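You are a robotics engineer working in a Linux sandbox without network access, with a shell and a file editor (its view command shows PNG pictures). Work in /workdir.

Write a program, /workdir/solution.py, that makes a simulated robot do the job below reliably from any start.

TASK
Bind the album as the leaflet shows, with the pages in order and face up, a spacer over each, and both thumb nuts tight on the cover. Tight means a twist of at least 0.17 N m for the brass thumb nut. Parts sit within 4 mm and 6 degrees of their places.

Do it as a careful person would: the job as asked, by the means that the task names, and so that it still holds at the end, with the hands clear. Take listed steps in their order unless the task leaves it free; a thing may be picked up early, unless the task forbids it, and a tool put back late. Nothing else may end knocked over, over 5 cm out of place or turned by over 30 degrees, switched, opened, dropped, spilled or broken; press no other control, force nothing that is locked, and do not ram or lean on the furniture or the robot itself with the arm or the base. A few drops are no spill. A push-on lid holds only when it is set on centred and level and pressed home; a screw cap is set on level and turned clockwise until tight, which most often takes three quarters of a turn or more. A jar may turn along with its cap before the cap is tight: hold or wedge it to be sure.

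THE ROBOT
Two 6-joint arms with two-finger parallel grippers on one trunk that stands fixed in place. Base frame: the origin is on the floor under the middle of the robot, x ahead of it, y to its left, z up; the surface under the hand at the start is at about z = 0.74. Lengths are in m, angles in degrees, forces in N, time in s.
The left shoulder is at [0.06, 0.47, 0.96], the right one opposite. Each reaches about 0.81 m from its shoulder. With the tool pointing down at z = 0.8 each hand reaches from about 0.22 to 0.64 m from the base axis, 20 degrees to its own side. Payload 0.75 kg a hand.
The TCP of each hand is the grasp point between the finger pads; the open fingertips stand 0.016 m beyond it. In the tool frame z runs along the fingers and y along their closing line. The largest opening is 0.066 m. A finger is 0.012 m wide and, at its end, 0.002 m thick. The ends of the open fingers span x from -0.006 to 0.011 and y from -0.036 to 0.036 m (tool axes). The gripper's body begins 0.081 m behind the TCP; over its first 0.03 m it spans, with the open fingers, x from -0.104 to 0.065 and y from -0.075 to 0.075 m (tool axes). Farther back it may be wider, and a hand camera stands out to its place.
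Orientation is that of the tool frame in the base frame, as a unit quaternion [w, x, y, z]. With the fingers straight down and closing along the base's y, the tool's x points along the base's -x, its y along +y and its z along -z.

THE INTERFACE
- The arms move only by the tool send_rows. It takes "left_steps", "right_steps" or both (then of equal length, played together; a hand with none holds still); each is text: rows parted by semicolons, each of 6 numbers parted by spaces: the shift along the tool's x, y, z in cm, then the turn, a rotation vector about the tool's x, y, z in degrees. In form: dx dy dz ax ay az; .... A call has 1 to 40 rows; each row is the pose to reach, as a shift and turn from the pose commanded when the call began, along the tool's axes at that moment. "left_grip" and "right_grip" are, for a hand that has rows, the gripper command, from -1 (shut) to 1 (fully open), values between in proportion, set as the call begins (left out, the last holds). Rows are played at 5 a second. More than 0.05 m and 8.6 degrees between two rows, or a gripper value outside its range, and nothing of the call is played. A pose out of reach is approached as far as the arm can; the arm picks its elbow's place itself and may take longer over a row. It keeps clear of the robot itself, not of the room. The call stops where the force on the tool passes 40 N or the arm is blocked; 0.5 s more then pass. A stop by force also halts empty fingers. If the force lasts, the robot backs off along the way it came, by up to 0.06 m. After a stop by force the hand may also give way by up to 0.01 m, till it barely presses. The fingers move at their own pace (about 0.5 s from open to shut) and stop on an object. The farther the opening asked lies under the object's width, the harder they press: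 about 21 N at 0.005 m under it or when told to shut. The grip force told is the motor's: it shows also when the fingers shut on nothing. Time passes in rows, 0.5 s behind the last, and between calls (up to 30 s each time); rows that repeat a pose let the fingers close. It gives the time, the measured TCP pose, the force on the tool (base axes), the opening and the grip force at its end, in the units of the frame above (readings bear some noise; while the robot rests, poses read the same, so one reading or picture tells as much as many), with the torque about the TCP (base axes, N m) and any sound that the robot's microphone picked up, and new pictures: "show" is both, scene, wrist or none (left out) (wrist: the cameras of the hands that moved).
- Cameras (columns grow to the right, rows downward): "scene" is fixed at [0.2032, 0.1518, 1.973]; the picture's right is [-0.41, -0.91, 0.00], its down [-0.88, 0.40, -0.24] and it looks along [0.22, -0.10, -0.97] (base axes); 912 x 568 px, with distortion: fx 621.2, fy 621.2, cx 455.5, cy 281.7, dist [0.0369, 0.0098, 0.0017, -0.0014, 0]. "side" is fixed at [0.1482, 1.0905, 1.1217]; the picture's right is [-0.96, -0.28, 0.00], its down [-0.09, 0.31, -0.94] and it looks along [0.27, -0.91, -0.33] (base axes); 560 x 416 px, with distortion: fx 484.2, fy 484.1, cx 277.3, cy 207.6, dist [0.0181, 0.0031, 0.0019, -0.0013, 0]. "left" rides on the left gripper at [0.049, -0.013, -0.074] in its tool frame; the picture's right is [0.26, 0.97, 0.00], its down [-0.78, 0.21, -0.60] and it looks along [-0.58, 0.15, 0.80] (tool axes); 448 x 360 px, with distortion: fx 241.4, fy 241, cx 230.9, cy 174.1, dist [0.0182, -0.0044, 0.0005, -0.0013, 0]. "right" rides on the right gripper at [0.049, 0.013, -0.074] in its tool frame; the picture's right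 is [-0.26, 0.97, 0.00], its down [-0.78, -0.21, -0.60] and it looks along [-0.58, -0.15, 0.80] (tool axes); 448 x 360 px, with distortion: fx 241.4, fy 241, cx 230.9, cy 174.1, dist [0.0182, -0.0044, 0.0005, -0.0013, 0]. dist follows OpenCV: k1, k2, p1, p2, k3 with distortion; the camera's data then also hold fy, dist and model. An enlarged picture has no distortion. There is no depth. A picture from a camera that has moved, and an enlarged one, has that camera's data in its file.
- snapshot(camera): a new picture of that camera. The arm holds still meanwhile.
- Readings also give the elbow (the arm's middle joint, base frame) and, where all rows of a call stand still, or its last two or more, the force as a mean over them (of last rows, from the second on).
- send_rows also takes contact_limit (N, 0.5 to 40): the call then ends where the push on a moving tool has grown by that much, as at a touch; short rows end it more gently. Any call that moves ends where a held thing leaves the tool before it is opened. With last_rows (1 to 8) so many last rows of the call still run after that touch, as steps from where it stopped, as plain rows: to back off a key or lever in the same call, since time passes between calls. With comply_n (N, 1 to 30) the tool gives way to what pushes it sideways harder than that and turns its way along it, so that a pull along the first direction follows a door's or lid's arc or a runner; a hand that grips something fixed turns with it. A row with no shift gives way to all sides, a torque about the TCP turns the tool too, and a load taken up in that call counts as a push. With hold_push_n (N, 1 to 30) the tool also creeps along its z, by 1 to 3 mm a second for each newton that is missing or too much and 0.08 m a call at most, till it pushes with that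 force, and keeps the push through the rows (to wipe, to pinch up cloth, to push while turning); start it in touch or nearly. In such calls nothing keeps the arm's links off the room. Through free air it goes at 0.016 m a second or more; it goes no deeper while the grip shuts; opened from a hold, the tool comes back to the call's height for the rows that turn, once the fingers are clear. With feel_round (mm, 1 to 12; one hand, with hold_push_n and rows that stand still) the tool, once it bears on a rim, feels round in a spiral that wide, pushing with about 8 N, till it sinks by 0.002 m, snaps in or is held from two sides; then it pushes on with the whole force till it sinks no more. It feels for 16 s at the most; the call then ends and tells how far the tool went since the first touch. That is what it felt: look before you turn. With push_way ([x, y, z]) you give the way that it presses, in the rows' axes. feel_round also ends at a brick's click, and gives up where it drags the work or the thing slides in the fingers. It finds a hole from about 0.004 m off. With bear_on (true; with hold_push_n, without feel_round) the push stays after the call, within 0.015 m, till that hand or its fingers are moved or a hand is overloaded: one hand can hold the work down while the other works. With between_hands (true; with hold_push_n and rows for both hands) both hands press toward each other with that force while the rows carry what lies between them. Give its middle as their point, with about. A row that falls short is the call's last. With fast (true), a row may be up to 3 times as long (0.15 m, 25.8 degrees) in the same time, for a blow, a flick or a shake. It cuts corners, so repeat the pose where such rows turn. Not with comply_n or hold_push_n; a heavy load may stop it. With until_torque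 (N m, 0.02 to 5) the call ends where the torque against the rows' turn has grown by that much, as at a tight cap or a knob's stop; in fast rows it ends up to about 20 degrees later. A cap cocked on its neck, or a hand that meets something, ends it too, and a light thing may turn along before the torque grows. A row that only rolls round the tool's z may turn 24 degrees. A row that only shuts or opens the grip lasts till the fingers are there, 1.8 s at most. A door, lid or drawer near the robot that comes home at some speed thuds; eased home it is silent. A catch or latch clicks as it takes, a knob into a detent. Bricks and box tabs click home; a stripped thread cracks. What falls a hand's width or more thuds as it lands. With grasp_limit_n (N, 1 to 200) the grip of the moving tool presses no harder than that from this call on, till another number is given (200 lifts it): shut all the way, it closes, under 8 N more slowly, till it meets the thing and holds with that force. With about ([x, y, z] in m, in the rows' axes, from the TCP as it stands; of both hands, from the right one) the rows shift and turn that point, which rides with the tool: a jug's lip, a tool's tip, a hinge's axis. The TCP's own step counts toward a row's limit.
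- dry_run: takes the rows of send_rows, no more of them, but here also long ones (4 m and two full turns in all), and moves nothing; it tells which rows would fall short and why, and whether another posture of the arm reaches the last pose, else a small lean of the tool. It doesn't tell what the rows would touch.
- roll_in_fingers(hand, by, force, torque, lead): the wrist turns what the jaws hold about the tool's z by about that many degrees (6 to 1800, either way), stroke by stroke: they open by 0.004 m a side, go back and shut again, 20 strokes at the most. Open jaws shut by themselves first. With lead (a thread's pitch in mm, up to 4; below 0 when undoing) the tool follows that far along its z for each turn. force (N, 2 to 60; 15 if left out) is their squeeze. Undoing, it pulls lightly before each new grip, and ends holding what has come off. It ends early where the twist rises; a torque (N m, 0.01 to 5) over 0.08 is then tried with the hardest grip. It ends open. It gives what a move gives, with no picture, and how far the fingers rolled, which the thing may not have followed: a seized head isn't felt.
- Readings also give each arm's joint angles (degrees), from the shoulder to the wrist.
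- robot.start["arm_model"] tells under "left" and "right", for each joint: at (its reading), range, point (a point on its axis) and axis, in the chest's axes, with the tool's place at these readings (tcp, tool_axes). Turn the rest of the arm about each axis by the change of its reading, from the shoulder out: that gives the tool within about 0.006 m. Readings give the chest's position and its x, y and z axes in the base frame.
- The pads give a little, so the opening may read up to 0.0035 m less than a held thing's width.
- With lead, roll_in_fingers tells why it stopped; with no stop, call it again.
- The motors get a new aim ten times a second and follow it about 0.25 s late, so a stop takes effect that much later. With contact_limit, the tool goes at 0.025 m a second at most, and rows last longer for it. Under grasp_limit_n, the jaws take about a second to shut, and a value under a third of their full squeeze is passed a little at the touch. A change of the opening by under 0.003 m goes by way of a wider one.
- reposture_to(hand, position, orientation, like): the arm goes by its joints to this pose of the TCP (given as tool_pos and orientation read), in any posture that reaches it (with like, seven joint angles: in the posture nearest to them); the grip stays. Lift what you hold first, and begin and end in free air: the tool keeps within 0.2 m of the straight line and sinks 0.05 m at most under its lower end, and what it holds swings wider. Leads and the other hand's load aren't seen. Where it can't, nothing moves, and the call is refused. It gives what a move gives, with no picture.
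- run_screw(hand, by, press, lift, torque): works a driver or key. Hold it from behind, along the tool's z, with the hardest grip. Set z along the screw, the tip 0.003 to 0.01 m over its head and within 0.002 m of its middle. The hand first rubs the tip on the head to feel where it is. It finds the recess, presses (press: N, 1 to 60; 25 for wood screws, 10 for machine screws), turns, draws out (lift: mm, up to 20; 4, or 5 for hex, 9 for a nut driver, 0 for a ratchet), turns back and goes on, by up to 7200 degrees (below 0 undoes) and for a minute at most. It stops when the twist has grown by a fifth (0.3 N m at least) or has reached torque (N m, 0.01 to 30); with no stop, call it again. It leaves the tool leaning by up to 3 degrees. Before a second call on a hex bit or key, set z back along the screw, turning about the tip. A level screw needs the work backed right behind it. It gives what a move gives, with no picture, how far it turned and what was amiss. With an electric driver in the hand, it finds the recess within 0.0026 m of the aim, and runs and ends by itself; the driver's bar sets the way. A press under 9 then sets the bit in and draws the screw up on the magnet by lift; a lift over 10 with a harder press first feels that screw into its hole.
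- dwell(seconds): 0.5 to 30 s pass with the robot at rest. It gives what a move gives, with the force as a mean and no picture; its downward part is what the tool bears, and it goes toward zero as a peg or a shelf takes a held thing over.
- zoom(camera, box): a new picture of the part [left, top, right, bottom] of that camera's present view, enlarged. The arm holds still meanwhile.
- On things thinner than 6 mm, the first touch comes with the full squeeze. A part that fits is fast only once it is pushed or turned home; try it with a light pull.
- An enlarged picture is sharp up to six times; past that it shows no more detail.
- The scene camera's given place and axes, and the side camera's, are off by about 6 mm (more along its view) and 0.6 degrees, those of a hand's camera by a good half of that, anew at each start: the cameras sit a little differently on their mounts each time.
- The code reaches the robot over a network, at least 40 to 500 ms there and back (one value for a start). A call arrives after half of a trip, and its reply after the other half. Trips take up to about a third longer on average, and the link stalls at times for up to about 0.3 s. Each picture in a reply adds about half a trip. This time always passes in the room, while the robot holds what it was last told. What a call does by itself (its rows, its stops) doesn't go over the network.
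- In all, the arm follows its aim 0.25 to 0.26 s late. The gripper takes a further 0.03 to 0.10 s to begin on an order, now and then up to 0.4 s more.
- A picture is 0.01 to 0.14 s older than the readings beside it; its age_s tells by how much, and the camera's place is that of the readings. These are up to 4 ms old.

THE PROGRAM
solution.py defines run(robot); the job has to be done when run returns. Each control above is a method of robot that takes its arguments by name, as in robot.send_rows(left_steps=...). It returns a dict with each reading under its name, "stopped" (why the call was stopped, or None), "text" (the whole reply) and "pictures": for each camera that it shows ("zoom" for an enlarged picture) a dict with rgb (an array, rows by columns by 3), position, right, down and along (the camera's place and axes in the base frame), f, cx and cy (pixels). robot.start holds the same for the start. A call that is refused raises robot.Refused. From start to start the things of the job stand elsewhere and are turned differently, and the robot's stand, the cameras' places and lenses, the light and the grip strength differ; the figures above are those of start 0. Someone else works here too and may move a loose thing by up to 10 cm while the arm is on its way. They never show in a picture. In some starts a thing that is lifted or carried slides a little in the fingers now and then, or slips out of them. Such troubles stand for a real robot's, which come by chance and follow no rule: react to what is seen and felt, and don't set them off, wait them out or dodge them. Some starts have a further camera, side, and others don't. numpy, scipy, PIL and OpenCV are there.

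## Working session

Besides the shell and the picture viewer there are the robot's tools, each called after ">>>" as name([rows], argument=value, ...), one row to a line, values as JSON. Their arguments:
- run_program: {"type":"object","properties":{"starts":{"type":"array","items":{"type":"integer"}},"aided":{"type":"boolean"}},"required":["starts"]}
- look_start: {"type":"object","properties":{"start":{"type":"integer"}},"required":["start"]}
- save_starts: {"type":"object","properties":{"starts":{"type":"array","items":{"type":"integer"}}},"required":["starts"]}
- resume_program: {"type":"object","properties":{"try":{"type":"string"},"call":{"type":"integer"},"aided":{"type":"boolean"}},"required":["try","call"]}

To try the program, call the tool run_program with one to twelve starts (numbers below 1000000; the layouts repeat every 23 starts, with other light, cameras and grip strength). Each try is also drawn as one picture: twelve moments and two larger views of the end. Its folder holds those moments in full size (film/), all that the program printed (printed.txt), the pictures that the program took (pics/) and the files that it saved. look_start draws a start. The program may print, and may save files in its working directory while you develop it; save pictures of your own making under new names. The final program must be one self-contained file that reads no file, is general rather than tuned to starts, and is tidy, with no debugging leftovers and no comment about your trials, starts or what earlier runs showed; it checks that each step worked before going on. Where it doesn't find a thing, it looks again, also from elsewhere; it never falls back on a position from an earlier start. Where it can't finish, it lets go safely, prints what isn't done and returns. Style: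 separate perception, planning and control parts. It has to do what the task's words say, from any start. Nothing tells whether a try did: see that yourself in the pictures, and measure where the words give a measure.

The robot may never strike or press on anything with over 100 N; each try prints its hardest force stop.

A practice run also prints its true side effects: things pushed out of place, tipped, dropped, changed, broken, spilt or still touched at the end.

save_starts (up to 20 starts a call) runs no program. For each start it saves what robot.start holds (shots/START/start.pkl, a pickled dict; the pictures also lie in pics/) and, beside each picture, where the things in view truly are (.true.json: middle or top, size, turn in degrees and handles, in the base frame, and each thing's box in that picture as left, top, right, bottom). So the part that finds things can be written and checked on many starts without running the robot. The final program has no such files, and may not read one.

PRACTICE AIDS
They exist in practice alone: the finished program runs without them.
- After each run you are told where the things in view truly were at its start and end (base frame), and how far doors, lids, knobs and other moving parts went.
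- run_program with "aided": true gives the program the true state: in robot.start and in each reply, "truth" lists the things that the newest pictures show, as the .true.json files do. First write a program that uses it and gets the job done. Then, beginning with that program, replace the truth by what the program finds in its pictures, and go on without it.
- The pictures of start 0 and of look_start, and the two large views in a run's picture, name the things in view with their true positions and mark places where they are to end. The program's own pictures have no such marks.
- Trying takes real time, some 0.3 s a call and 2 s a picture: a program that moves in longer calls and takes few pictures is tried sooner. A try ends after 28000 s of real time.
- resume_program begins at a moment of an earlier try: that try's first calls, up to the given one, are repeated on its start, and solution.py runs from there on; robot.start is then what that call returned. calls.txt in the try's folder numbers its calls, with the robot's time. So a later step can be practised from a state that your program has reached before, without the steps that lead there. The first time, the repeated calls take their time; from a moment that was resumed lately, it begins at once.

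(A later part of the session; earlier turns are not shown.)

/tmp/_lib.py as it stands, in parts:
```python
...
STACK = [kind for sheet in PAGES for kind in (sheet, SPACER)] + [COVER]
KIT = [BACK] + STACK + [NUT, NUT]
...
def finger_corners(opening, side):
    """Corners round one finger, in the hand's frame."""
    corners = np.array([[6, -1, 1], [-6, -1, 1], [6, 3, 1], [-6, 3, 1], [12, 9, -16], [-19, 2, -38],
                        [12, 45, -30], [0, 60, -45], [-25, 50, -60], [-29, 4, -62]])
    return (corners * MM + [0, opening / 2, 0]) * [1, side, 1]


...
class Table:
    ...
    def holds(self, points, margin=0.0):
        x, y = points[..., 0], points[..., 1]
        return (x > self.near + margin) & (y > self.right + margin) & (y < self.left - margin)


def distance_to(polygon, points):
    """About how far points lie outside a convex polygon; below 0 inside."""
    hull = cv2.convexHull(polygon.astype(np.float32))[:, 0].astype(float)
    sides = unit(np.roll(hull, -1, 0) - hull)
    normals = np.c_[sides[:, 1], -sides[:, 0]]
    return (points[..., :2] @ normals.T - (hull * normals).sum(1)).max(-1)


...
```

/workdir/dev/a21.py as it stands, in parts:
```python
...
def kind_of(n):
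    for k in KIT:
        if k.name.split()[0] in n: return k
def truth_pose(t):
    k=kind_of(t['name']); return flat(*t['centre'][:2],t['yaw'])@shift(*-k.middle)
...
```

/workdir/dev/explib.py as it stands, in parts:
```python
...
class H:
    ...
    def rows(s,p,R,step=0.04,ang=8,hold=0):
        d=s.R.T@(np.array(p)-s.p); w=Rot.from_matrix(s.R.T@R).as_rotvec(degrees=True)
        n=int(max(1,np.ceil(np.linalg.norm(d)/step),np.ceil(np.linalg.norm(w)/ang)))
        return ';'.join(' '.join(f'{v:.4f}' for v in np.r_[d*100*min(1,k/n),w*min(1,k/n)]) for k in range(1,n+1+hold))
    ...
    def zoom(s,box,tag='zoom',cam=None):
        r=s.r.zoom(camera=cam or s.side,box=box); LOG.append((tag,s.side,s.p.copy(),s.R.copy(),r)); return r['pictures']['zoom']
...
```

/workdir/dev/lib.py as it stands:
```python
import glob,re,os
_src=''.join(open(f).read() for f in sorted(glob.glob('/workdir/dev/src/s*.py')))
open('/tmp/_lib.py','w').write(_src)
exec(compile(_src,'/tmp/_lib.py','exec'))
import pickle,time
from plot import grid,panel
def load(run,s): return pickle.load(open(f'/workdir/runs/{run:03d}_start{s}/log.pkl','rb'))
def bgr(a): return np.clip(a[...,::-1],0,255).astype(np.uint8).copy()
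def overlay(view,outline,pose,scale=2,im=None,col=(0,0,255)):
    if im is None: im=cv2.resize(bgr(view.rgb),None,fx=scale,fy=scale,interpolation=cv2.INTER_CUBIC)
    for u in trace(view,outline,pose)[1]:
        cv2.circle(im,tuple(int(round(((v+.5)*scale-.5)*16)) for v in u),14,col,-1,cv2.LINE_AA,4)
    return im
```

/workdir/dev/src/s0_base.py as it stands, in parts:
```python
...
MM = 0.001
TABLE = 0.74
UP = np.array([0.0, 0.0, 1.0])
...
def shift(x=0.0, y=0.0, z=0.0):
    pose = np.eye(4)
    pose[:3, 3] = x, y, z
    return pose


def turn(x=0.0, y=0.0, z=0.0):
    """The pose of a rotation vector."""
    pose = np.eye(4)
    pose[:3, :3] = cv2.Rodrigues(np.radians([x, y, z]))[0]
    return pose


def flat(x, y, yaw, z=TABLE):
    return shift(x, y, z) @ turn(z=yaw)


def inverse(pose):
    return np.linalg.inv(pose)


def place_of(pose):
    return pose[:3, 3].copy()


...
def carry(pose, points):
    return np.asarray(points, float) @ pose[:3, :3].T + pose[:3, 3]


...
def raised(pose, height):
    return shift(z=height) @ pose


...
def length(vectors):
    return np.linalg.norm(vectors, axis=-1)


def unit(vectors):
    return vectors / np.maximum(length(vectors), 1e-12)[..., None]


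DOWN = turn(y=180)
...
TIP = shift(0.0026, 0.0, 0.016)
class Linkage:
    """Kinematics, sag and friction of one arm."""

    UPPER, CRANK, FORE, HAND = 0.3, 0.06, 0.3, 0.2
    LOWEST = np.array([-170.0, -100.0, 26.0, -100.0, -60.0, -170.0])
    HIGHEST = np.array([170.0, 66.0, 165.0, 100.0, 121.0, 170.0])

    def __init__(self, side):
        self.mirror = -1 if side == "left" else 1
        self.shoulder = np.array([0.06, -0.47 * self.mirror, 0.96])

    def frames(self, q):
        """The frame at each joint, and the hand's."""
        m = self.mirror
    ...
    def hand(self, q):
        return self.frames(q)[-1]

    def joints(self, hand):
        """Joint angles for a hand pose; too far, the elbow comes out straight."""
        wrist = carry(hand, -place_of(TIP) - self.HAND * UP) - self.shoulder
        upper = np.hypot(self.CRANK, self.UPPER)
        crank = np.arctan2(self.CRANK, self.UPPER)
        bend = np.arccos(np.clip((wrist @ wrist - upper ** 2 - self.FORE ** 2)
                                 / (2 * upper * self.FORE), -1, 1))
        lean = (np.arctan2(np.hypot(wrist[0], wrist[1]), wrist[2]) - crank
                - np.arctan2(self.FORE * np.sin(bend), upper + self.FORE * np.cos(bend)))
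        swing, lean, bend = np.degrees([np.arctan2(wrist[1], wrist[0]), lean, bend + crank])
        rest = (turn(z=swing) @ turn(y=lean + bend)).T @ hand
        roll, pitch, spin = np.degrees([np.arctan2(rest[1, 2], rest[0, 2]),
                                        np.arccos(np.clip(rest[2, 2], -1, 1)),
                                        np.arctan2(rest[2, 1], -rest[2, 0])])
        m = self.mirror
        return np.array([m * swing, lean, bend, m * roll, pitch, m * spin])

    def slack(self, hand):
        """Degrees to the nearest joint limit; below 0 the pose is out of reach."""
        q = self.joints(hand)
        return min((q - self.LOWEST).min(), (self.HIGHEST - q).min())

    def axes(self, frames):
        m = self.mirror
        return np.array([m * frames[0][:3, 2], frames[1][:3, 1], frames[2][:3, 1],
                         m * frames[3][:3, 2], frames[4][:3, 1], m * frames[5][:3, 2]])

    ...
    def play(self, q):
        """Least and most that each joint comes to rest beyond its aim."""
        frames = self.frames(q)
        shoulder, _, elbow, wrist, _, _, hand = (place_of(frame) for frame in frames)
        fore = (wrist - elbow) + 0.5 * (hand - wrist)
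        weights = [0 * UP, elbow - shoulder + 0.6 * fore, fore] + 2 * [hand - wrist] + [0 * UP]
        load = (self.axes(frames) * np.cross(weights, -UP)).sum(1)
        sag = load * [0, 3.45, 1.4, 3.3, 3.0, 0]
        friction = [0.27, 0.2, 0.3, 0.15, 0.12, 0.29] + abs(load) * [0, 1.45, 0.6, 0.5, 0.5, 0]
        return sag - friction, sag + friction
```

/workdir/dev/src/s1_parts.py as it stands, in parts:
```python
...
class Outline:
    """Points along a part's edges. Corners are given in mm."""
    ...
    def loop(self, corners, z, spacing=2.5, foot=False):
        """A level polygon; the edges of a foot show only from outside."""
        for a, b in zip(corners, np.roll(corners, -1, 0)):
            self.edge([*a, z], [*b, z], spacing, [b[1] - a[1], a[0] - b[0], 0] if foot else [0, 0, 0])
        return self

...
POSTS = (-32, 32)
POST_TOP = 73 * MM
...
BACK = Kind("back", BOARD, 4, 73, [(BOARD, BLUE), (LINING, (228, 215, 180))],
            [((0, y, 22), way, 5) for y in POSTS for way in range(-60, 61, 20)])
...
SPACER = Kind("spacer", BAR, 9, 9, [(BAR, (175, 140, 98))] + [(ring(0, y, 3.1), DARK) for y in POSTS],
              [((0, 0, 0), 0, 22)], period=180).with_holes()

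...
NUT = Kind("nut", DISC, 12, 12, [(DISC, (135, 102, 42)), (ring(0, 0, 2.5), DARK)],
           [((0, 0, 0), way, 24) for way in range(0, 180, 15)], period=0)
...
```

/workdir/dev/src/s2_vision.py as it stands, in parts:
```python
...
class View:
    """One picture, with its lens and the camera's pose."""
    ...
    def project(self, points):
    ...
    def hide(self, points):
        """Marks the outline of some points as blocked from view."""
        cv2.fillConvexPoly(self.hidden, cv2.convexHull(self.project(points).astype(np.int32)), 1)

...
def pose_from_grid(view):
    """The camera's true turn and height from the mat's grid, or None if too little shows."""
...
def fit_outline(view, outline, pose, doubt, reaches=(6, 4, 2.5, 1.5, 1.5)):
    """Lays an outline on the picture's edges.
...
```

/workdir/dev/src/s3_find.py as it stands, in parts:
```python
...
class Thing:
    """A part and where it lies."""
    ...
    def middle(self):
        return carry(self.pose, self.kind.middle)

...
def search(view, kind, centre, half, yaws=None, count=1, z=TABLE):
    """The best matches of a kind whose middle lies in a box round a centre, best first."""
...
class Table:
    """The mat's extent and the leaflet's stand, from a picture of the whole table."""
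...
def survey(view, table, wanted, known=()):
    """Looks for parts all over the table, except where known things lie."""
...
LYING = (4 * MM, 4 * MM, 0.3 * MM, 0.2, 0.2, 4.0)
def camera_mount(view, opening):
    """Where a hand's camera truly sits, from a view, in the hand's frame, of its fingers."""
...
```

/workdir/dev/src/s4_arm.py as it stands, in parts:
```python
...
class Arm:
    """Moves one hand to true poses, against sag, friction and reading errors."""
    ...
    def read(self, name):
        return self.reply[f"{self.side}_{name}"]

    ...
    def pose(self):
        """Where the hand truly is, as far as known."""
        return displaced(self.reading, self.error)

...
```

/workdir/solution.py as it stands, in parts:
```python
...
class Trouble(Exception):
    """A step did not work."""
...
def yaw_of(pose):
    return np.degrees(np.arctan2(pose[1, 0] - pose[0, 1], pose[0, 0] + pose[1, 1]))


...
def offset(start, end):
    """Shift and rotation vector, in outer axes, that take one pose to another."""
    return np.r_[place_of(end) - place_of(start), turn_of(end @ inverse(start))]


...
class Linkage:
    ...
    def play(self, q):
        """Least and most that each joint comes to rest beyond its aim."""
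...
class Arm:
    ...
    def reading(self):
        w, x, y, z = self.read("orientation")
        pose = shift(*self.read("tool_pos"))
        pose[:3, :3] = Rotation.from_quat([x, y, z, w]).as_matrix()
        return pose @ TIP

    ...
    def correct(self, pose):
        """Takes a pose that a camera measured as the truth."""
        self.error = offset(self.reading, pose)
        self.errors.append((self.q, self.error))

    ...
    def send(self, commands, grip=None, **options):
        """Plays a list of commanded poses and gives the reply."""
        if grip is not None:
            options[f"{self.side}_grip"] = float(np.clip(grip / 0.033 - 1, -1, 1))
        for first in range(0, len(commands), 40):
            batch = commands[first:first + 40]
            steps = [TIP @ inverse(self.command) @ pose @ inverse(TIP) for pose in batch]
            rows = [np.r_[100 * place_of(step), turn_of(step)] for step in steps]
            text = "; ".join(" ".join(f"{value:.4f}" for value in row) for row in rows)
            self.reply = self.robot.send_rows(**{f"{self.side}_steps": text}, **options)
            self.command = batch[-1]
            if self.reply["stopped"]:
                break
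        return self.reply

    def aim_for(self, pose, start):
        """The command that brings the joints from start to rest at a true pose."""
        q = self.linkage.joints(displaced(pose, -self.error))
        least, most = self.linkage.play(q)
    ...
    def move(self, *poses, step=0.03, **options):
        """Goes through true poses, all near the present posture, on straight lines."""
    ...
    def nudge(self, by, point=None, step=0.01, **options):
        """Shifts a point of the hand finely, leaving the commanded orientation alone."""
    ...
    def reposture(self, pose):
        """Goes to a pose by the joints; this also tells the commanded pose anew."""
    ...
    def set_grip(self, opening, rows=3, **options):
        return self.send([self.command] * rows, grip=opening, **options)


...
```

```bash
cd /workdir/dev/src && python - <<'EOF'
s=open('s0_base.py').read()
a=s.index("    def joints(self, hand):");b=s.index("    def axes(self, frames):")
s=s[:a]+'''    def joints(self, hand):
        """Joint angles for one hand pose or many; too far, the elbow comes out straight."""
        wrist = hand[..., :3, :] @ np.r_[-place_of(TIP) - self.HAND * UP, 1] - self.shoulder
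        x, y, z = np.moveaxis(wrist, -1, 0)
        upper, crank = np.hypot(self.CRANK, self.UPPER), np.arctan2(self.CRANK, self.UPPER)
        bend = np.arccos(np.clip((length(wrist) ** 2 - upper ** 2 - self.FORE ** 2) / (2 * upper * self.FORE), -1, 1))
        slope = np.arctan2(np.hypot(x, y), z) + np.arctan2(upper * np.sin(bend), self.FORE + upper * np.cos(bend))
        swing = np.arctan2(y, x)
        across = np.stack([-np.sin(swing), np.cos(swing), 0 * x], -1)
        along = np.stack([np.cos(swing) * np.sin(slope), np.sin(swing) * np.sin(slope), np.cos(slope)], -1)
        rest = np.stack([np.cross(across, along), across, along], -2) @ hand[..., :3, :3]
        m = self.mirror
        return np.degrees(np.stack([m * swing, slope - bend - crank, bend + crank,
                                    m * np.arctan2(rest[..., 1, 2], rest[..., 0, 2]),
                                    np.arccos(np.clip(rest[..., 2, 2], -1, 1)),
                                    m * np.arctan2(rest[..., 2, 1], -rest[..., 2, 0])], -1))

    def slack(self, hand):
        """Degrees to the nearest limit of a joint; below 0 the pose is out of reach."""
        q = self.joints(hand)
        return np.minimum(q - self.LOWEST, self.HIGHEST - q).min(-1)

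'''+s[b:]
s=s.replace("LOWEST = np.array([-170.0, -100.0, 26.0, -100.0, -60.0, -170.0])","LOWEST = np.array([-110.0, -60.0, 26.0, -75.0, 12.0, -173.0])").replace("HIGHEST = np.array([170.0, 66.0, 165.0, 100.0, 121.0, 170.0])","HIGHEST = np.array([110.0, 68.0, 150.0, 75.0, 123.0, 173.0])")
s=s.replace("sag = load * [0, 3.45, 1.4, 3.3, 3.0, 0]","sag = load * [0, 3.3, 1.6, 3.3, 3.0, 0]")
open('s0_base.py','w').write(s)
s=open('s1_parts.py').read()
s=s.replace("[((0, 0, 0), 0, 22)], period=180)","[((0, 0, 0), 0, 22), ((0, 0, 0), 20, 27), ((0, 0, 0), -20, 27), ((0, 0, 0), 40, 37),\n               ((0, 0, 0), -40, 37)], period=180)")
open('s1_parts.py','w').write(s)
EOF
mv s4_arm.py s5_arm.py
cat > s4_plan.py <<'EOF'


# =============================================================================
# Planning
# =============================================================================

WORKER, WATCHER = "right", "left"
LINKAGES = {side: Linkage(side) for side in (WORKER, WATCHER)}
WIDEST = 66 * MM
CARRY = 0.10


class Grasp:
    """A way to hold a part: the hand's pose in the part's frame."""

    def __init__(self, kind, grip, flip, tilt):
        point, way, self.width = grip
        self.tilt = tilt
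        self.askew = kind is SPACER and way != 0
        self.opening = min(WIDEST, self.width + (30 if kind is BACK else 18) * MM)
        lift = (0.7 + 5 * abs(np.sin(np.radians(tilt)))) * MM
        self.hold = shift(*(point + lift * UP)) @ turn(z=way - 90 + flip) @ turn(y=tilt) @ DOWN
        self.cost = (tilt / 20) ** 2 + abs(tilt) / 20 + abs(np.sin(np.radians(way))) * (12 if self.askew else 0.5)


def grasps_of(kind, steepest=40):
    return [Grasp(kind, grip, flip, tilt) for grip in kind.grips for flip in (0, 180)
            for tilt in (0, -10, 10, -18, 18, -26, 26, -33, -40) if abs(tilt) <= steepest]


def strain(side, hands):
    """How awkward it is to work at hand poses; infinite where they are out of reach."""
    linkage = LINKAGES[side]
    slack = np.minimum(linkage.slack(hands), linkage.slack(raised(hands, CARRY)) + 4) - 8
    q = linkage.joints(hands)
    cost = 2 / (1 + np.maximum(slack, 0) / 4) + abs(q[..., 5]) / 200 + abs(q[..., 3]) / 60
    return np.where(slack > 0, cost, np.inf)


def points_on(thing):
    """Points on the top of a thing, and along the posts of the back."""
    kind = thing.kind
    rim = Outline().loop(kind.body / MM, kind.thickness / MM, 6).rows[:, :3]
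    top = kind.outline.rows[kind.outline.rows[:, 2] > kind.thickness + MM, :3]
    posts = [[0, y * MM, z] for y in POSTS for z in np.arange(-0.03, POST_TOP + 0.005, 0.008) if kind is BACK]
    return carry(thing.pose, np.r_[rim, top, np.reshape(posts, (-1, 3))])


def touches(hand, opening, points, margin):
    """Whether the gripper comes near any of some points."""
    x, y, z = carry(inverse(hand), points).T
    depth = -z
    fingers = ((depth > -MM) & (depth < 0.1) & (abs(y) < opening / 2 + 3 * MM + np.minimum(0.6 * depth, 0.028) + margin)
               & (x > -6 * MM - 0.37 * np.minimum(depth, 0.062) - margin)
               & (x < 6 * MM + 0.22 * np.minimum(depth, 0.05) + margin))
    body = (depth > 0.088 - margin) & (x > -0.107 - margin) & (x < 0.065 + margin) & (abs(y) < 0.075 + margin)
    return (fingers | body).any()


class Planner:
    """Chooses grasps and free spots among the things on the table."""

    def __init__(self, table, things):
        self.table, self.things = table, things

    def clear_for(self, hand, grasp, thing, ignore=()):
        """Whether the gripper has room at a pose, with the thing lying in it."""
        points = [points_on(other) for other in self.things if other is not thing and other not in ignore]
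        if thing.kind is BACK:
            other_post = [[0, -grasp.hold[1, 3], z] for z in np.arange(0.02, POST_TOP + 0.005, 0.008)]
            points.append(carry(hand @ inverse(grasp.hold), other_post))
        corners = carry(hand, [[x, y, z] for x in (-0.107, 0.065) for y in (-0.075, 0.075) for z in (-0.097, -0.14)]
                        + [[0, y, 0] for y in (-0.04, 0.04)])
        corners[:, 0] -= 0.45 * (corners[:, 2] - TABLE)
        return (distance_to(self.table.leaflet, corners).min() > 8 * MM
                and not touches(hand, grasp.opening, np.concatenate(points + [np.zeros((0, 3))]), 5 * MM))

    def ways_to_pick(self, side, thing, steepest=40):
        """The grasps with which an arm can take a thing, with their costs, best first."""
        grasps = grasps_of(thing.kind, steepest)
        costs = strain(side, thing.pose @ np.array([grasp.hold for grasp in grasps]))
        ways = [(cost + grasp.cost, grasp) for cost, grasp in zip(costs, grasps)
                if cost < np.inf and self.clear_for(thing.pose @ grasp.hold, grasp, thing)]
        return sorted(ways, key=lambda way: way[0])

    def spots(self, kind):
        """Poses all over the near half of the table."""
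        xs = self.table.near + np.arange(0.02, 0.42, 0.015)
        ys = np.arange(self.table.right + 0.03, self.table.left - 0.03, 0.02)
        turns = np.array([turn(z=yaw) @ shift(*-kind.middle) for yaw in range(0, 360, 30 if kind is NUT else 15)])
        return (np.array([shift(x, y, TABLE) for x in xs for y in ys])[:, None] @ turns).reshape(-1, 4, 4)

    @staticmethod
    def gaps(kind, poses, polygon):
        """How far a part at each pose stays from a convex polygon."""
        body = cv2.convexHull(cv2.boxPoints(cv2.minAreaRect(kind.body.astype(np.float32))))[:, 0]
        ours = np.c_[body, np.zeros(4), np.ones(4)] @ poses.transpose(0, 2, 1)
        theirs = (np.c_[polygon, 0 * polygon[:, 0] + TABLE] - poses[:, None, :3, 3]) @ poses[:, :3, :3]

        def beyond(convex, points):
            hull = cv2.convexHull(convex.astype(np.float32))[:, 0].astype(float)
            sides = unit(np.roll(hull, -1, 0) - hull)
            normals = np.c_[sides[:, 1], -sides[:, 0]]
            return ((points[..., :2] @ normals.T).min(1) - (hull * normals).sum(1)).max(1)

        return np.maximum(beyond(polygon, ours), beyond(body, theirs))

    def free_spots(self, thing, poses, reserved):
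        """Of some poses, those on the table and off reserved ground, and what lies at each."""
        kind = thing.kind
        corners = np.c_[kind.body, 0 * kind.body[:, 0], 1 + 0 * kind.body[:, 0]] @ poses.transpose(0, 2, 1)
        poses = poses[self.table.holds(corners, 0.012 if kind.radius < 0.06 else 0.0).all(1)]
        room = (30 if kind is NUT else 20) * MM
        for polygon in [self.table.leaflet] + [other.footprint for other in reserved]:
            poses = poses[self.gaps(kind, poses, polygon) > room + 15 * MM]
        others = [other for other in self.things if other is not thing and other not in reserved]
        gaps = np.array([self.gaps(kind, poses, other.footprint) for other in others]).reshape(len(others), len(poses))
        return poses, others, gaps.T - room

    def hop(self, thing, worth, reserved=(), poses=None, may_clear=True):
        """The best single pick and place: (side, grasp, pose, things to clear away first).

        worth gives the cost of leaving the thing at each of some poses.
        """
        poses, others, gaps = self.free_spots(thing, self.spots(thing.kind) if poses is None else poses, reserved)
        blocked = gaps < 0
        cost = (np.where(blocked, 8.0 if may_clear else np.inf, 0).sum(1)
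                + 0.5 * np.exp(-np.maximum(gaps, 0) / 0.01).sum(1))
        poses, blocked, cost = (values[cost < 30] for values in (poses, blocked, cost))
        cost = cost + worth(poses) + 0.5 * length(poses[:, :2, 3] - thing.pose[:2, 3])
        best = np.argsort(cost)[:3000]
        poses, blocked, cost = (values[best[cost[best] < np.inf]] for values in (poses, blocked, cost))
        ways = [(side, grasp, pick) for side in LINKAGES for pick, grasp in self.ways_to_pick(side, thing)[:30]]
        totals = np.array([pick + cost + strain(side, poses @ grasp.hold) for side, grasp, pick in ways])
        for rank in np.argsort(totals, axis=None)[:200]:
            way, spot = np.unravel_index(rank, totals.shape)
            side, grasp, _ = ways[way]
            in_the_way = [other for other, hit in zip(others, blocked[spot]) if hit]
            if totals[way, spot] < np.inf and self.clear_for(poses[spot] @ grasp.hold, grasp, thing, in_the_way):
                return side, grasp, poses[spot], in_the_way
        return None

    def sites(self):
        """Poses of the back at which one arm can bind while the other watches, and their costs."""
        poses = np.array([flat(self.table.near + x, y, yaw) for x in np.arange(0.07, 0.24, 0.01)
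                          for y in np.arange(-0.25, -0.139, 0.01) for yaw in (-90, -80, -70, -60)])
        reach = length(poses[:, :2, 3] - LINKAGES[WORKER].shoulder[:2])
        cost = ((reach - 0.45) / 0.04) ** 2 + [watch_pose(pose)[1] for pose in poses]
        return poses[cost < 6], cost[cost < 6]


def watch_pose(album):
    """Where the watching hand holds its camera to see the posts from the spine's side, and the cost."""
    sight = shift(0, 0, POST_TOP - 0.012)
    camera = turn(y=90 + 35) @ shift(z=-0.28) @ turn(y=17) @ turn(z=14.85) @ shift(-0.0464, 0.013, 0.0896)
    offsets = np.array([0, -10, 10, -20, 20])
    hands = np.array([album @ sight @ turn(z=angle) @ camera for angle in offsets])
    slack = LINKAGES[WATCHER].slack(hands) - 8
    cost = np.where(slack > 0, 2 / (1 + np.maximum(slack, 0) / 4), np.inf) + (offsets / 20) ** 2
    return hands[cost.argmin()], cost.min()


def threading_grasps(kind, album):
    """The grasps with which the worker can put a part on the posts, and their costs."""
    grasps = [grasp for grasp in grasps_of(kind, 0 if kind is NUT else 10) if not grasp.askew]
    costs = strain(WORKER, raised(album, 0.01) @ np.array([grasp.hold for grasp in grasps]))
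    return [(cost + 2 * grasp.cost, grasp) for cost, grasp in zip(costs, grasps) if cost < np.inf]


def pick_cost(grasps, poses):
    """The least cost at which the worker takes a part from each pose with one of some grasps."""
    return np.min([cost + strain(WORKER, poses @ grasp.hold) for cost, grasp in grasps], axis=0)
EOF
cd .. && cat > a23.py <<'EOF'
from lib import *
L=LINKAGES['left'];q=np.array([30,20,80,10,70,40.]);print(L.joints(L.hand(q)))
class R: start={"left_orientation":[0,0,1,0],"left_tool_pos":[.4,0,1]}
A=Arm(R,'left');al=flat(0.42,-0.18,-80);h,c=watch_pose(al);print(c,L.joints(h),carry(inverse(al),place_of(h)))
st=pickle.load(open('../shots/0/start.pkl','rb'));v=View(st['pictures']['left'],h@A.mount);print(carry(inverse(al),v.eye));print(v.project(carry(al,[[0,y,z] for y in(-.054,.054) for z in(0,.1)])))
EOF
python a23.py
```

```text
[30. 20. 80. 10. 70. 40.]
0.3119807387833139 [ 50.96795678  32.39815343  74.80707385  26.72077782  41.64260868
 -59.08952102] [-0.13623136  0.00067397  0.18065944]
[-2.29362572e-01  5.55111512e-17  2.21601402e-01]
[[183.95278335  41.65899322]
 [179.3171269  120.21555101]
 [277.58953644  41.79119146]
 [282.36608197 120.27516104]]
```

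```bash
cd /workdir/dev/src && python - <<'EOF'
s=open('s5_arm.py').read()
s=s.replace("""        if grip is not None:
            options""","""        if "show" in options:
            commands = commands + commands[-1:]
        if grip is not None:
            options""")
s=s.replace("""            self.command = batch[-1]
            if self.reply["stopped"]:
                break
        return self.reply
""","""            self.command = batch[-1]
            if self.reply["stopped"]:
                say("stopped", self.side, self.reply["text"])  # DEV
                least, most = self.linkage.play(self.q)
                self.command = self.linkage.hand(self.q - (least + most) / 2)
                raise Trouble(f"the {self.side} arm was stopped: {self.reply['stopped']}")
        return self.reply
""")
s+='''
    def view(self, picture=None):
        """The hand camera's view, with the fingers masked."""
        view = View(picture or self.reply["pictures"][self.side], self.pose @ self.mount)
        for side in (1, -1):
            view.hide(carry(self.pose, finger_corners(self.read("opening"), side)))
        return view

    def take_bearings(self):
        """Corrects the hand's pose by the mat's grid in the newest picture; gives the view."""
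        view = self.view()
        camera = pose_from_grid(view)
        if camera is not None:
            hand = camera @ inverse(self.mount)
            hand[:2, 3] = self.reading[:2, 3]
            self.correct(hand)
            view.pose = self.pose @ self.mount
        view.gridded = camera is not None
        return view
'''
open('s5_arm.py','w').write(s)
EOF
cat > s6_job.py <<'EOF'


# =============================================================================
# Control: handling parts on the table
# =============================================================================

class Bench:
    """Both arms, the table and the loose parts on it."""

    def __init__(self, robot):
        self.robot = robot
        self.arms = {side: Arm(robot, side) for side in LINKAGES}
        self.loose, self.things = list(KIT), []
        self.album = self.table = self.scene = self.planner = None
        self.map_errors = []

    def set_up(self):
        """Calibrates the hand cameras against the wall and maps the table."""
        for arm in self.arms.values():
            for pitch in (80, 95, 65):
                arm.reposture(shift(0.40, arm.linkage.shoulder[1], 1.15) @ turn(y=-pitch) @ DOWN)
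                picture = self.robot.zoom(camera=arm.side, box=[110, 55, 350, 248])["pictures"]["zoom"]
                mount, share = camera_mount(View(picture, arm.mount), arm.read("opening"))
                if share > 0.8:
                    arm.mount = mount
                    break
            arm.reposture(self.berth(arm))
        view = View(self.robot.snapshot(camera="scene")["pictures"]["scene"])
        camera = pose_from_grid(view)
        self.scene = view.pose = view.pose if camera is None else camera
        self.table = Table(view)
        self.map_things(view)

    @staticmethod
    def berth(arm):
        side = -arm.linkage.mirror
        return shift(0.12, 0.78 * side, 0.97) @ turn(z=80 * side) @ DOWN

    def park(self, *sides):
        for side in sides or self.arms:
            arm = self.arms[side]
            if length(place_of(arm.pose) - place_of(self.berth(arm))) > 0.04:
                self.travel(arm, self.berth(arm), grip=WIDEST)

    def map_things(self, view=None):
        """Finds the loose parts with the scene camera."""
        if view is None:
            self.park()
            bias = np.median(self.map_errors, axis=0) if self.map_errors else (0, 0)
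            view = View(self.robot.snapshot(camera="scene")["pictures"]["scene"], shift(*bias) @ self.scene)
        known = [self.album] if self.album else []
        self.things = survey(view, self.table, self.loose, known) + known
        self.planner = Planner(self.table, self.things)
        say("map", len(self.things), [(t.kind.name, round(t.score, 2)) for t in self.things if t.score < 0.65])  # DEV
        note("map", view=view, things=[(t.kind.name, t.pose, t.score) for t in self.things])  # DEV

    def travel(self, arm, goal, height=CARRY, **options):
        """Rises, swings over the table clear of the posts and the leaflet, and sinks to a pose."""
        def aloft(pose):
            return raised(pose, max(0.0, TABLE + height - pose[2, 3]))

        def drawn_back(pose):
            near = 0.14 - distance_to(self.table.leaflet, place_of(pose))
            return [shift(x=-near) @ aloft(pose)] if near > 0.02 else []

        route = [aloft(arm.pose)] if arm.pose[2, 3] < TABLE + height - 5 * MM else []
        route += drawn_back(arm.pose) + drawn_back(goal) + [aloft(goal)]
        return arm.travel(*route, *([goal] if goal[2, 3] < TABLE + height - MM else []), **options)

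    def look(self, arm, thing, spread):
        """Places a thing anew from the hand camera's newest picture."""
        view = arm.take_bearings()
        kind = thing.kind
        yaws = yaw_of(thing.pose) + np.arange(-12, 13, 3) if kind.period else [yaw_of(thing.pose)]
        match = search(view, kind, thing.middle, (spread, spread), yaws)[0]
        pose, share = fit_outline(view, kind.outline, match.pose, LYING if view.gridded else UNSURE, (4, 2.5, 1.5, 1.5))
        say("look", arm.side, kind.name, "grid", view.gridded, "match %.2f share %.2f" % (match.score, share), "moved", mmdeg(offset(thing.pose, pose)), "err", mmdeg(arm.error)[2:])  # DEV
        note("look", view=view, kind=kind.name, pose=pose, match=match.pose, before=thing.pose, q=arm.q, error=arm.error, side=arm.side)  # DEV
        if match.score < 0.5 or share < 0.35:
            raise Trouble(f"the {kind.name} is not where it was")
        thing.pose = pose

    def pick(self, arm, thing, grasp):
        """Takes a thing in the hand, guided by the hand's camera."""
        self.park(*(side for side in self.arms if side != arm.side))
        above = 0.085 if thing.kind is BACK else 0.075
        self.travel(arm, raised(thing.pose @ grasp.hold, above), grip=WIDEST, show="wrist")
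        self.look(arm, thing, 0.03)
        arm.move(raised(thing.pose @ grasp.hold, 0.028), show="wrist")
        self.look(arm, thing, 0.008)
        goal = thing.pose @ grasp.hold
        arm.move(raised(goal, 0.014), grip=grasp.opening)
        for height in (0.007, 0.0):
            arm.nudge(place_of(raised(goal, height)) - place_of(arm.pose))
        say("grasp off", mmdeg(offset(goal, arm.pose)))  # DEV
        arm.set_grip(0.0, rows=4)
        say("closed", arm.read("opening"), arm.read("finger_force"), "off", mmdeg(offset(goal, arm.pose)))  # DEV
        if not self.holds(arm, grasp):
            raise Trouble(f"the fingers missed the {thing.kind.name}")
        return inverse(thing.pose) @ arm.pose

    @staticmethod
    def holds(arm, grasp):
        return arm.read("opening") > (1.0 * MM if grasp.width < 10 * MM else 16 * MM)

    def place(self, arm, thing, grasp, pose):
        """Carries the held thing to a pose on the table and lets go."""
        goal = pose @ grasp.hold
        self.travel(arm, raised(goal, 0.02))
        if thing.kind is BACK: note("carried", pic=self.robot.snapshot(camera="side")["pictures"]["side"], hand=self.robot.snapshot(camera=arm.side)["pictures"][arm.side])  # DEV
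        arm.move(raised(goal, -1.5 * MM), step=0.01)
        say("placed", arm.read("opening"), mmdeg(offset(goal, arm.pose)))  # DEV
        arm.set_grip(grasp.opening)
        arm.move(raised(goal, 0.03))
        thing.pose = pose

    def shift_thing(self, thing, worth, reserved=(), poses=None, may_clear=True):
        """One pick and place toward poses of low cost; clears the spot first. False if there is none."""
        reserved = list(reserved) + ([self.album] if self.album and self.album not in reserved else [])
        hop = self.planner.hop(thing, worth, reserved, poses, may_clear)
        if hop is None:
            return False
        side, grasp, pose, in_the_way = hop
        say("hop", thing.kind.name, side, "tilt", grasp.tilt, np.round(thing.middle[:2], 3), "->", np.round(pose[:2, 3], 3), round(yaw_of(pose)), [t.kind.name for t in in_the_way])  # DEV
        site = pose if thing.kind is BACK and poses is not None else None
        for other in in_the_way:
            if not self.shift_thing(other, self.handy(other.kind, site, 4), reserved + [Thing(thing.kind, pose)], may_clear=False):
                raise Trouble(f"there is no room for the {other.kind.name}")
        self.pick(self.arms[side], thing, grasp)
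        self.place(self.arms[side], thing, grasp, pose)
        return True

    def handy(self, kind, site=None, middle=0.0):
        """The cost of poses for a part that the worker is to take next."""
        if kind is BACK:
            grasps = [(grasp.cost, grasp) for grasp in grasps_of(BACK, 10)]
        else:
            grasps = threading_grasps(kind, self.album.pose if self.album else flat(0.42, -0.19, -80) if site is None else site)

        def worth(poses):
            spots = poses[:, :3, :3] @ kind.middle + poses[:, :3, 3]
            far = length(spots[:, :2] - LINKAGES[WORKER].shoulder[:2])
            near = far < 0.68
            cost = 4 + 12 * far
            cost[near] = np.minimum(cost[near], pick_cost(sorted(grasps, key=lambda way: way[0])[:12], poses[near]))
            return cost + middle * ((abs(spots[:, 1]) < 0.14) & (spots[:, 0] < 0.5))
        return worth

    def the(self, kind):
        """The loose thing of a kind that lies nearest to the worker."""
        things = [thing for thing in self.things if thing.kind is kind and thing is not self.album]
        if not things:
            raise Trouble(f"no {kind.name} is in sight")
        return min(things, key=lambda thing: length(thing.middle - LINKAGES[WORKER].shoulder))

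    def set_out_back(self):
        """Brings the back to where both arms can work on it."""
        sites, costs = self.planner.sites()
        for _ in range(4):
            back = self.the(BACK)
            if self.shift_thing(back, lambda poses: costs[length(poses[:, None, :2, 3] - sites[:, :2, 3]).argmin(1)], poses=sites):
                self.album = back
                self.loose.remove(BACK)
                return
            if not self.shift_thing(back, self.handy(BACK)):
                break
        raise Trouble("the back cannot be brought within reach")

    def fetch(self, kind):
        """Gets a part of a kind into the worker's hand, held so that it can go on the posts."""
        grasps = threading_grasps(kind, self.album.pose)
        for _ in range(4):
            ways = [(cost + strain(WORKER, thing.pose @ grasp.hold), index, grasp)
                    for index, thing in enumerate(self.things) if thing.kind is kind for cost, grasp in grasps]
            for cost, index, grasp in sorted(ways, key=lambda way: way[0]):
                thing = self.things[index]
                if cost < np.inf and self.planner.clear_for(thing.pose @ grasp.hold, grasp, thing):
                    say("fetch", kind.name, "tilt", grasp.tilt, "cost %.1f" % cost)  # DEV
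                    return thing, grasp, self.pick(self.arms[WORKER], thing, grasp)
            if not self.shift_thing(self.the(kind), self.handy(kind)):
                break
        raise Trouble(f"the {kind.name} cannot be brought within reach")
EOF
sed -i 's/^LYING = .*/LYING = (4 * MM, 4 * MM, 0.3 * MM, 0.2, 0.2, 4.0)\nUNSURE = (4 * MM, 4 * MM, 3 * MM, 2.0, 2.0, 4.0)/' s3_find.py
cd .. && cat > devlog.py <<'EOF'


import pickle, traceback, time
LOG = []
TEXT = []
def note(tag, **kw):
    for k, v in list(kw.items()):
        if isinstance(v, View):
            kw[k] = dict(rgb=v.rgb.astype(np.uint8), f=v.focal[0], fy=v.focal[1], cx=v.centre[0], cy=v.centre[1], dist=v.dist, pose=v.pose.copy(), hidden=np.packbits(v.hidden))
    LOG.append((tag, kw))
def say(*a):
    TEXT.append('[%d] ' % CALLS[0] + ' '.join(str(x) for x in a))
def mmdeg(o):
    return np.round(np.asarray(o) * [1e3, 1e3, 1e3, 1, 1, 1][:len(o)], 1)
CALLS = [0]
class Counted:
    def __init__(self, robot): self._r = robot; self.start = robot.start; self.Refused = robot.Refused
    def __getattr__(self, name):
        f = getattr(self._r, name)
        def call(**kw):
            r = f(**kw); CALLS[0] += 1
            LOG.append(('call', dict(name=name, kw=kw, reply={k: v for k, v in r.items() if k not in ('pictures', 'text')})))
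            return r
        return call
def save_log():
    pickle.dump(LOG, open('log.pkl', 'wb'))
    open('say.txt', 'w').write('\n'.join(TEXT) + '\n')
np.set_printoptions(suppress=True, linewidth=200)
EOF
cat >> lib.py <<'EOF'
def V(d):
    v=View(d,d['pose']);v.hidden=np.unpackbits(d['hidden'])[:v.hidden.size].reshape(v.hidden.shape);return v
KIND={k.name:k for k in KIT}
def say(*a):pass
def note(*a,**k):pass
def mmdeg(o): return np.round(np.asarray(o) * [1e3, 1e3, 1e3, 1, 1, 1][:len(o)], 1)
np.set_printoptions(suppress=True, linewidth=200)
EOF
cat > build.sh <<'EOF'
#!/bin/bash
cd /workdir && cat dev/src/s*.py dev/devlog.py dev/$1 > solution.py && python -c "import solution"
EOF
chmod +x build.sh
cat > simplan.py <<'EOF'
# planner only, on the true layouts
from lib import *
import lib,sys
from layouts import things as tr
from a21 import kind_of,truth_pose
out=[]
lib.say=lambda *a: out.append(' '.join(map(str,a)))
for s in (map(int,sys.argv[1:]) if len(sys.argv)>1 else range(23)):
    st=pickle.load(open(f'../shots/{s}/start.pkl','rb'))
    class R: start=st
    B=Bench(R);v=View(st['pictures']['scene']);v.pose=pose_from_grid(v);B.table=Table(v)
    B.things=[Thing(kind_of(t['name']),truth_pose(t)) for t in tr(s) if 'leaf' not in t['name']];B.planner=Planner(B.table,B.things)
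    B.pick=lambda *a:None
    def place(arm,thing,grasp,pose): thing.pose=pose; out.append(f'{thing.kind.name[:3]}:{arm.side[0]}{grasp.tilt}'+('!' if grasp.askew else ''))
    B.place=place;out.clear();t0=time.time()
    try:
        B.set_out_back();out.append('|')
        for k in STACK+[NUT,NUT]:
            if not any(t.kind is k for t in B.things): out.append('(no %s)'%k.name);continue
            th,g,_=B.fetch(k);B.things.remove(th);out.append(f'+{g.tilt or ""}')
    except Trouble as e: out.append('TROUBLE '+str(e))
    print(s,np.round([B.table.near,B.table.leaflet[:,0].min()],2),None if B.album is None else (np.round(B.album.pose[:2,3],2),round(yaw_of(B.album.pose))),round(time.time()-t0),' '.join(o for o in out if len(sys.argv)>1 or not o.startswith(('hop','fetch'))),flush=True)
EOF
python simplan.py
```

```text
0 [0.23 0.73] (array([ 0.3 , -0.14]), -60) 5 gre:r0 cov:r0 bac:l-26 | cov:l0 ora:l0 + + + + pur:l0 + + yel:l0 + +10 pin:l-18 + spa:r18 + cov:l0 + + nut:l0 +
1 [0.23 0.6 ] (array([ 0.33, -0.14]), -90) 7 bac:l-18 gre:r0 bac:r0 | nut:r0 ora:l0 + + + + pur:l0 + + yel:l10 + + pin:l0 + + + + +
2 [0.2  0.66] (array([ 0.31, -0.14]), -60) 5 gre:r0 bac:r-18 | ora:l0 + + + + pur:l0 + + yel:l0 + + pin:l0 + spa:r26! + + + nut:l-10 +
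3 [0.2  0.67] (array([ 0.36, -0.14]), -90) 4 gre:r0 bac:r-40 | spa:r0 ora:l0 + + + + pur:l-10 + + yel:l0 + + pin:l-10 + +-10 + + nut:l0 +
4 [0.2  0.71] (array([ 0.41, -0.2 ]), -60) 6 gre:r0 cov:r0 bac:r-33 | ora:l0 + + + +-10 pur:l0 + spa:r18 + yel:l0 + spa:r-26 + pin:l0 + spa:l-10 + + nut:r-18 + nut:l-18 +
5 [0.2  0.72] (array([ 0.39, -0.17]), -90) 3 gre:r0 bac:r-10 | ora:l0 + + + + pur:l0 + TROUBLE the spacer cannot be brought within reach
6 [0.2  0.59] None 2 TROUBLE the back cannot be brought within reach
7 [0.23 0.67] (array([ 0.34, -0.14]), -90) 5 gre:r0 bac:r-10 | ora:l0 ora:l0 ora:l0 ora:l0 TROUBLE the orange page cannot be brought within reach
8 [0.21 0.63] (array([ 0.34, -0.14]), -90) 8 gre:l10 bac:l0 cov:r0 bac:r0 | ora:l0 + + gre:l0 + + pur:l-10 + + yel:l10 + +-10 pin:l0 + spa:l-10! + + nut:l0 + nut:l0 +
9 [0.2  0.77] (array([ 0.27, -0.14]), -90) 4 gre:r0 bac:r-18 | ora:l0 + + + +-10 pur:l0 + spa:r-40! + yel:l0 + TROUBLE the spacer cannot be brought within reach
10 [0.2  0.71] (array([ 0.4 , -0.14]), -60) 5 gre:r0 bac:r-18 | ora:l0 + + + + pur:l0 + spa:r18 + yel:l0 + spa:l0 + pin:l-10 + spa:r26! + + + +
11 [0.28 0.71] (array([ 0.35, -0.14]), -90) 7 gre:r0 bac:l-18 cov:r0 bac:r0 | ora:l0 + + + +-10 pur:l0 + spa:r-18 + yel:l0 + spa:r18 + pin:l0 + spa:r26 + + nut:l0 + nut:l0 +
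12 [0.2 0.7] (array([ 0.28, -0.14]), -90) 5 gre:r0 bac:l-18 | ora:l0 ora:l0 ora:l0 ora:l0 TROUBLE the orange page cannot be brought within reach
13 [0.23 0.49] (array([ 0.38, -0.15]), -60) 6 gre:r0 bac:l0 spa:r0 bac:r0 | ora:l0 + + + + pur:l0 + TROUBLE the spacer cannot be brought within reach
14 [0.2  0.75] (array([ 0.36, -0.14]), -90) 5 gre:r0 bac:r0 | ora:r-33 + + + + pur:l-18 +10 spa:r-18 + yel:l-18 + spa:r-26 + pin:l0 +10 TROUBLE the spacer cannot be brought within reach
15 [0.24 0.72] (array([ 0.41, -0.22]), -90) 6 bac:l0 cov:r0 bac:r0 | gre:r10 ora:l0 + + +-10 + pur:l0 + +-10 yel:l0 + TROUBLE the spacer cannot be brought within reach
16 [0.23 0.63] (array([ 0.36, -0.14]), -90) 6 gre:r0 bac:l-18 cov:r0 bac:r0 | spa:r-18 ora:l0 + + + + pur:l0 + +-10 yel:l10 + TROUBLE the spacer cannot be brought within reach
17 [0.2 0.7] (array([ 0.28, -0.14]), -90) 4 gre:r0 cov:r0 bac:l-18 | ora:l-10 + + + + pur:l-10 + + yel:l18 + TROUBLE the spacer cannot be brought within reach
18 [0.2  0.66] (array([ 0.38, -0.14]), -90) 4 gre:r0 bac:r-18 | ora:l0 + + + + pur:l-26 + + yel:l0 + + pin:l0 + TROUBLE the spacer cannot be brought within reach
19 [0.23 0.64] (array([ 0.32, -0.14]), -90) 4 gre:r0 cov:r0 bac:r18 | ora:l0 + + + + pur:l0 + + yel:l0 + + pin:l0 + +-10 + + nut:l0 +
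20 [0.23 0.67] (array([ 0.31, -0.21]), -90) 7 bac:l18 cov:r0 bac:r0 | gre:r0 ora:l0 + + + + pur:l0 + + yel:l0 + +-10 pin:l0 + spa:r-33 + + + nut:l-10 +
21 [0.2  0.59] None 5 gre:r0 bac:l0 TROUBLE there is no room for the cover
22 [0.24 0.65] (array([ 0.4 , -0.23]), -70) 7 spa:r0 cov:r0 bac:r-26 | nut:r0 ora:l0 + + + + pur:l0 + + yel:l0 + +-10 pin:l0 + spa:r-33! + + + +
```

```bash
cd /workdir; ls; ls dev dev/src runs | head -100; wc -l dev/src/*.py; cat dev/build.sh; cat dev/devlog.py
```

```text
dev
pics
runs
shots
solution.py
start0
dev:
a12.py
a13.py
a14.py
a15.py
a16.py
a17.py
a18.py
a19.py
a20.py
a21.py
a22.py
a23.py
build.sh
devlog.py
e1.py
e2.py
e3.py
e4.py
e5.py
e6.py
e7.py
e8.py
e9.py
explib.py
gridlib.py
layouts.py
lib.py
plot.py
simplan.py
src
x1.py

dev/src:
s0_base.py
s1_parts.py
s2_vision.py
s3_find.py
s4_plan.py
s5_arm.py
s6_job.py

runs:
003_start0
004_start0
005_start0
005_start10
005_start5
006_start5
007_start5
008_start5
009_start5
010_start3
011_start7
012_start0
012_start12
012_start5
012_start9
013_start0
013_start15
013_start19
013_start2
013_start9
  173 dev/src/s0_base.py
  150 dev/src/s1_parts.py
  215 dev/src/s2_vision.py
  158 dev/src/s3_find.py
  172 dev/src/s4_plan.py
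  175 dev/src/s5_arm.py
  182 dev/src/s6_job.py
 1225 total
#!/bin/bash
cd /workdir && cat dev/src/s*.py dev/devlog.py dev/$1 > solution.py && python -c "import solution"


import pickle, traceback, time
LOG = []
TEXT = []
def note(tag, **kw):
    for k, v in list(kw.items()):
        if isinstance(v, View):
            kw[k] = dict(rgb=v.rgb.astype(np.uint8), f=v.focal[0], fy=v.focal[1], cx=v.centre[0], cy=v.centre[1], dist=v.dist, pose=v.pose.copy(), hidden=np.packbits(v.hidden))
    LOG.append((tag, kw))
def say(*a):
    TEXT.append('[%d] ' % CALLS[0] + ' '.join(str(x) for x in a))
def mmdeg(o):
    return np.round(np.asarray(o) * [1e3, 1e3, 1e3, 1, 1, 1][:len(o)], 1)
CALLS = [0]
class Counted:
    def __init__(self, robot): self._r = robot; self.start = robot.start; self.Refused = robot.Refused
    def __getattr__(self, name):
        f = getattr(self._r, name)
        def call(**kw):
            r = f(**kw); CALLS[0] += 1
            LOG.append(('call', dict(name=name, kw=kw, reply={k: v for k, v in r.items() if k not in ('pictures', 'text')})))
            return r
        return call
def save_log():
    pickle.dump(LOG, open('log.pkl', 'wb'))
    open('say.txt', 'w').write('\n'.join(TEXT) + '\n')
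np.set_printoptions(suppress=True, linewidth=200)
```

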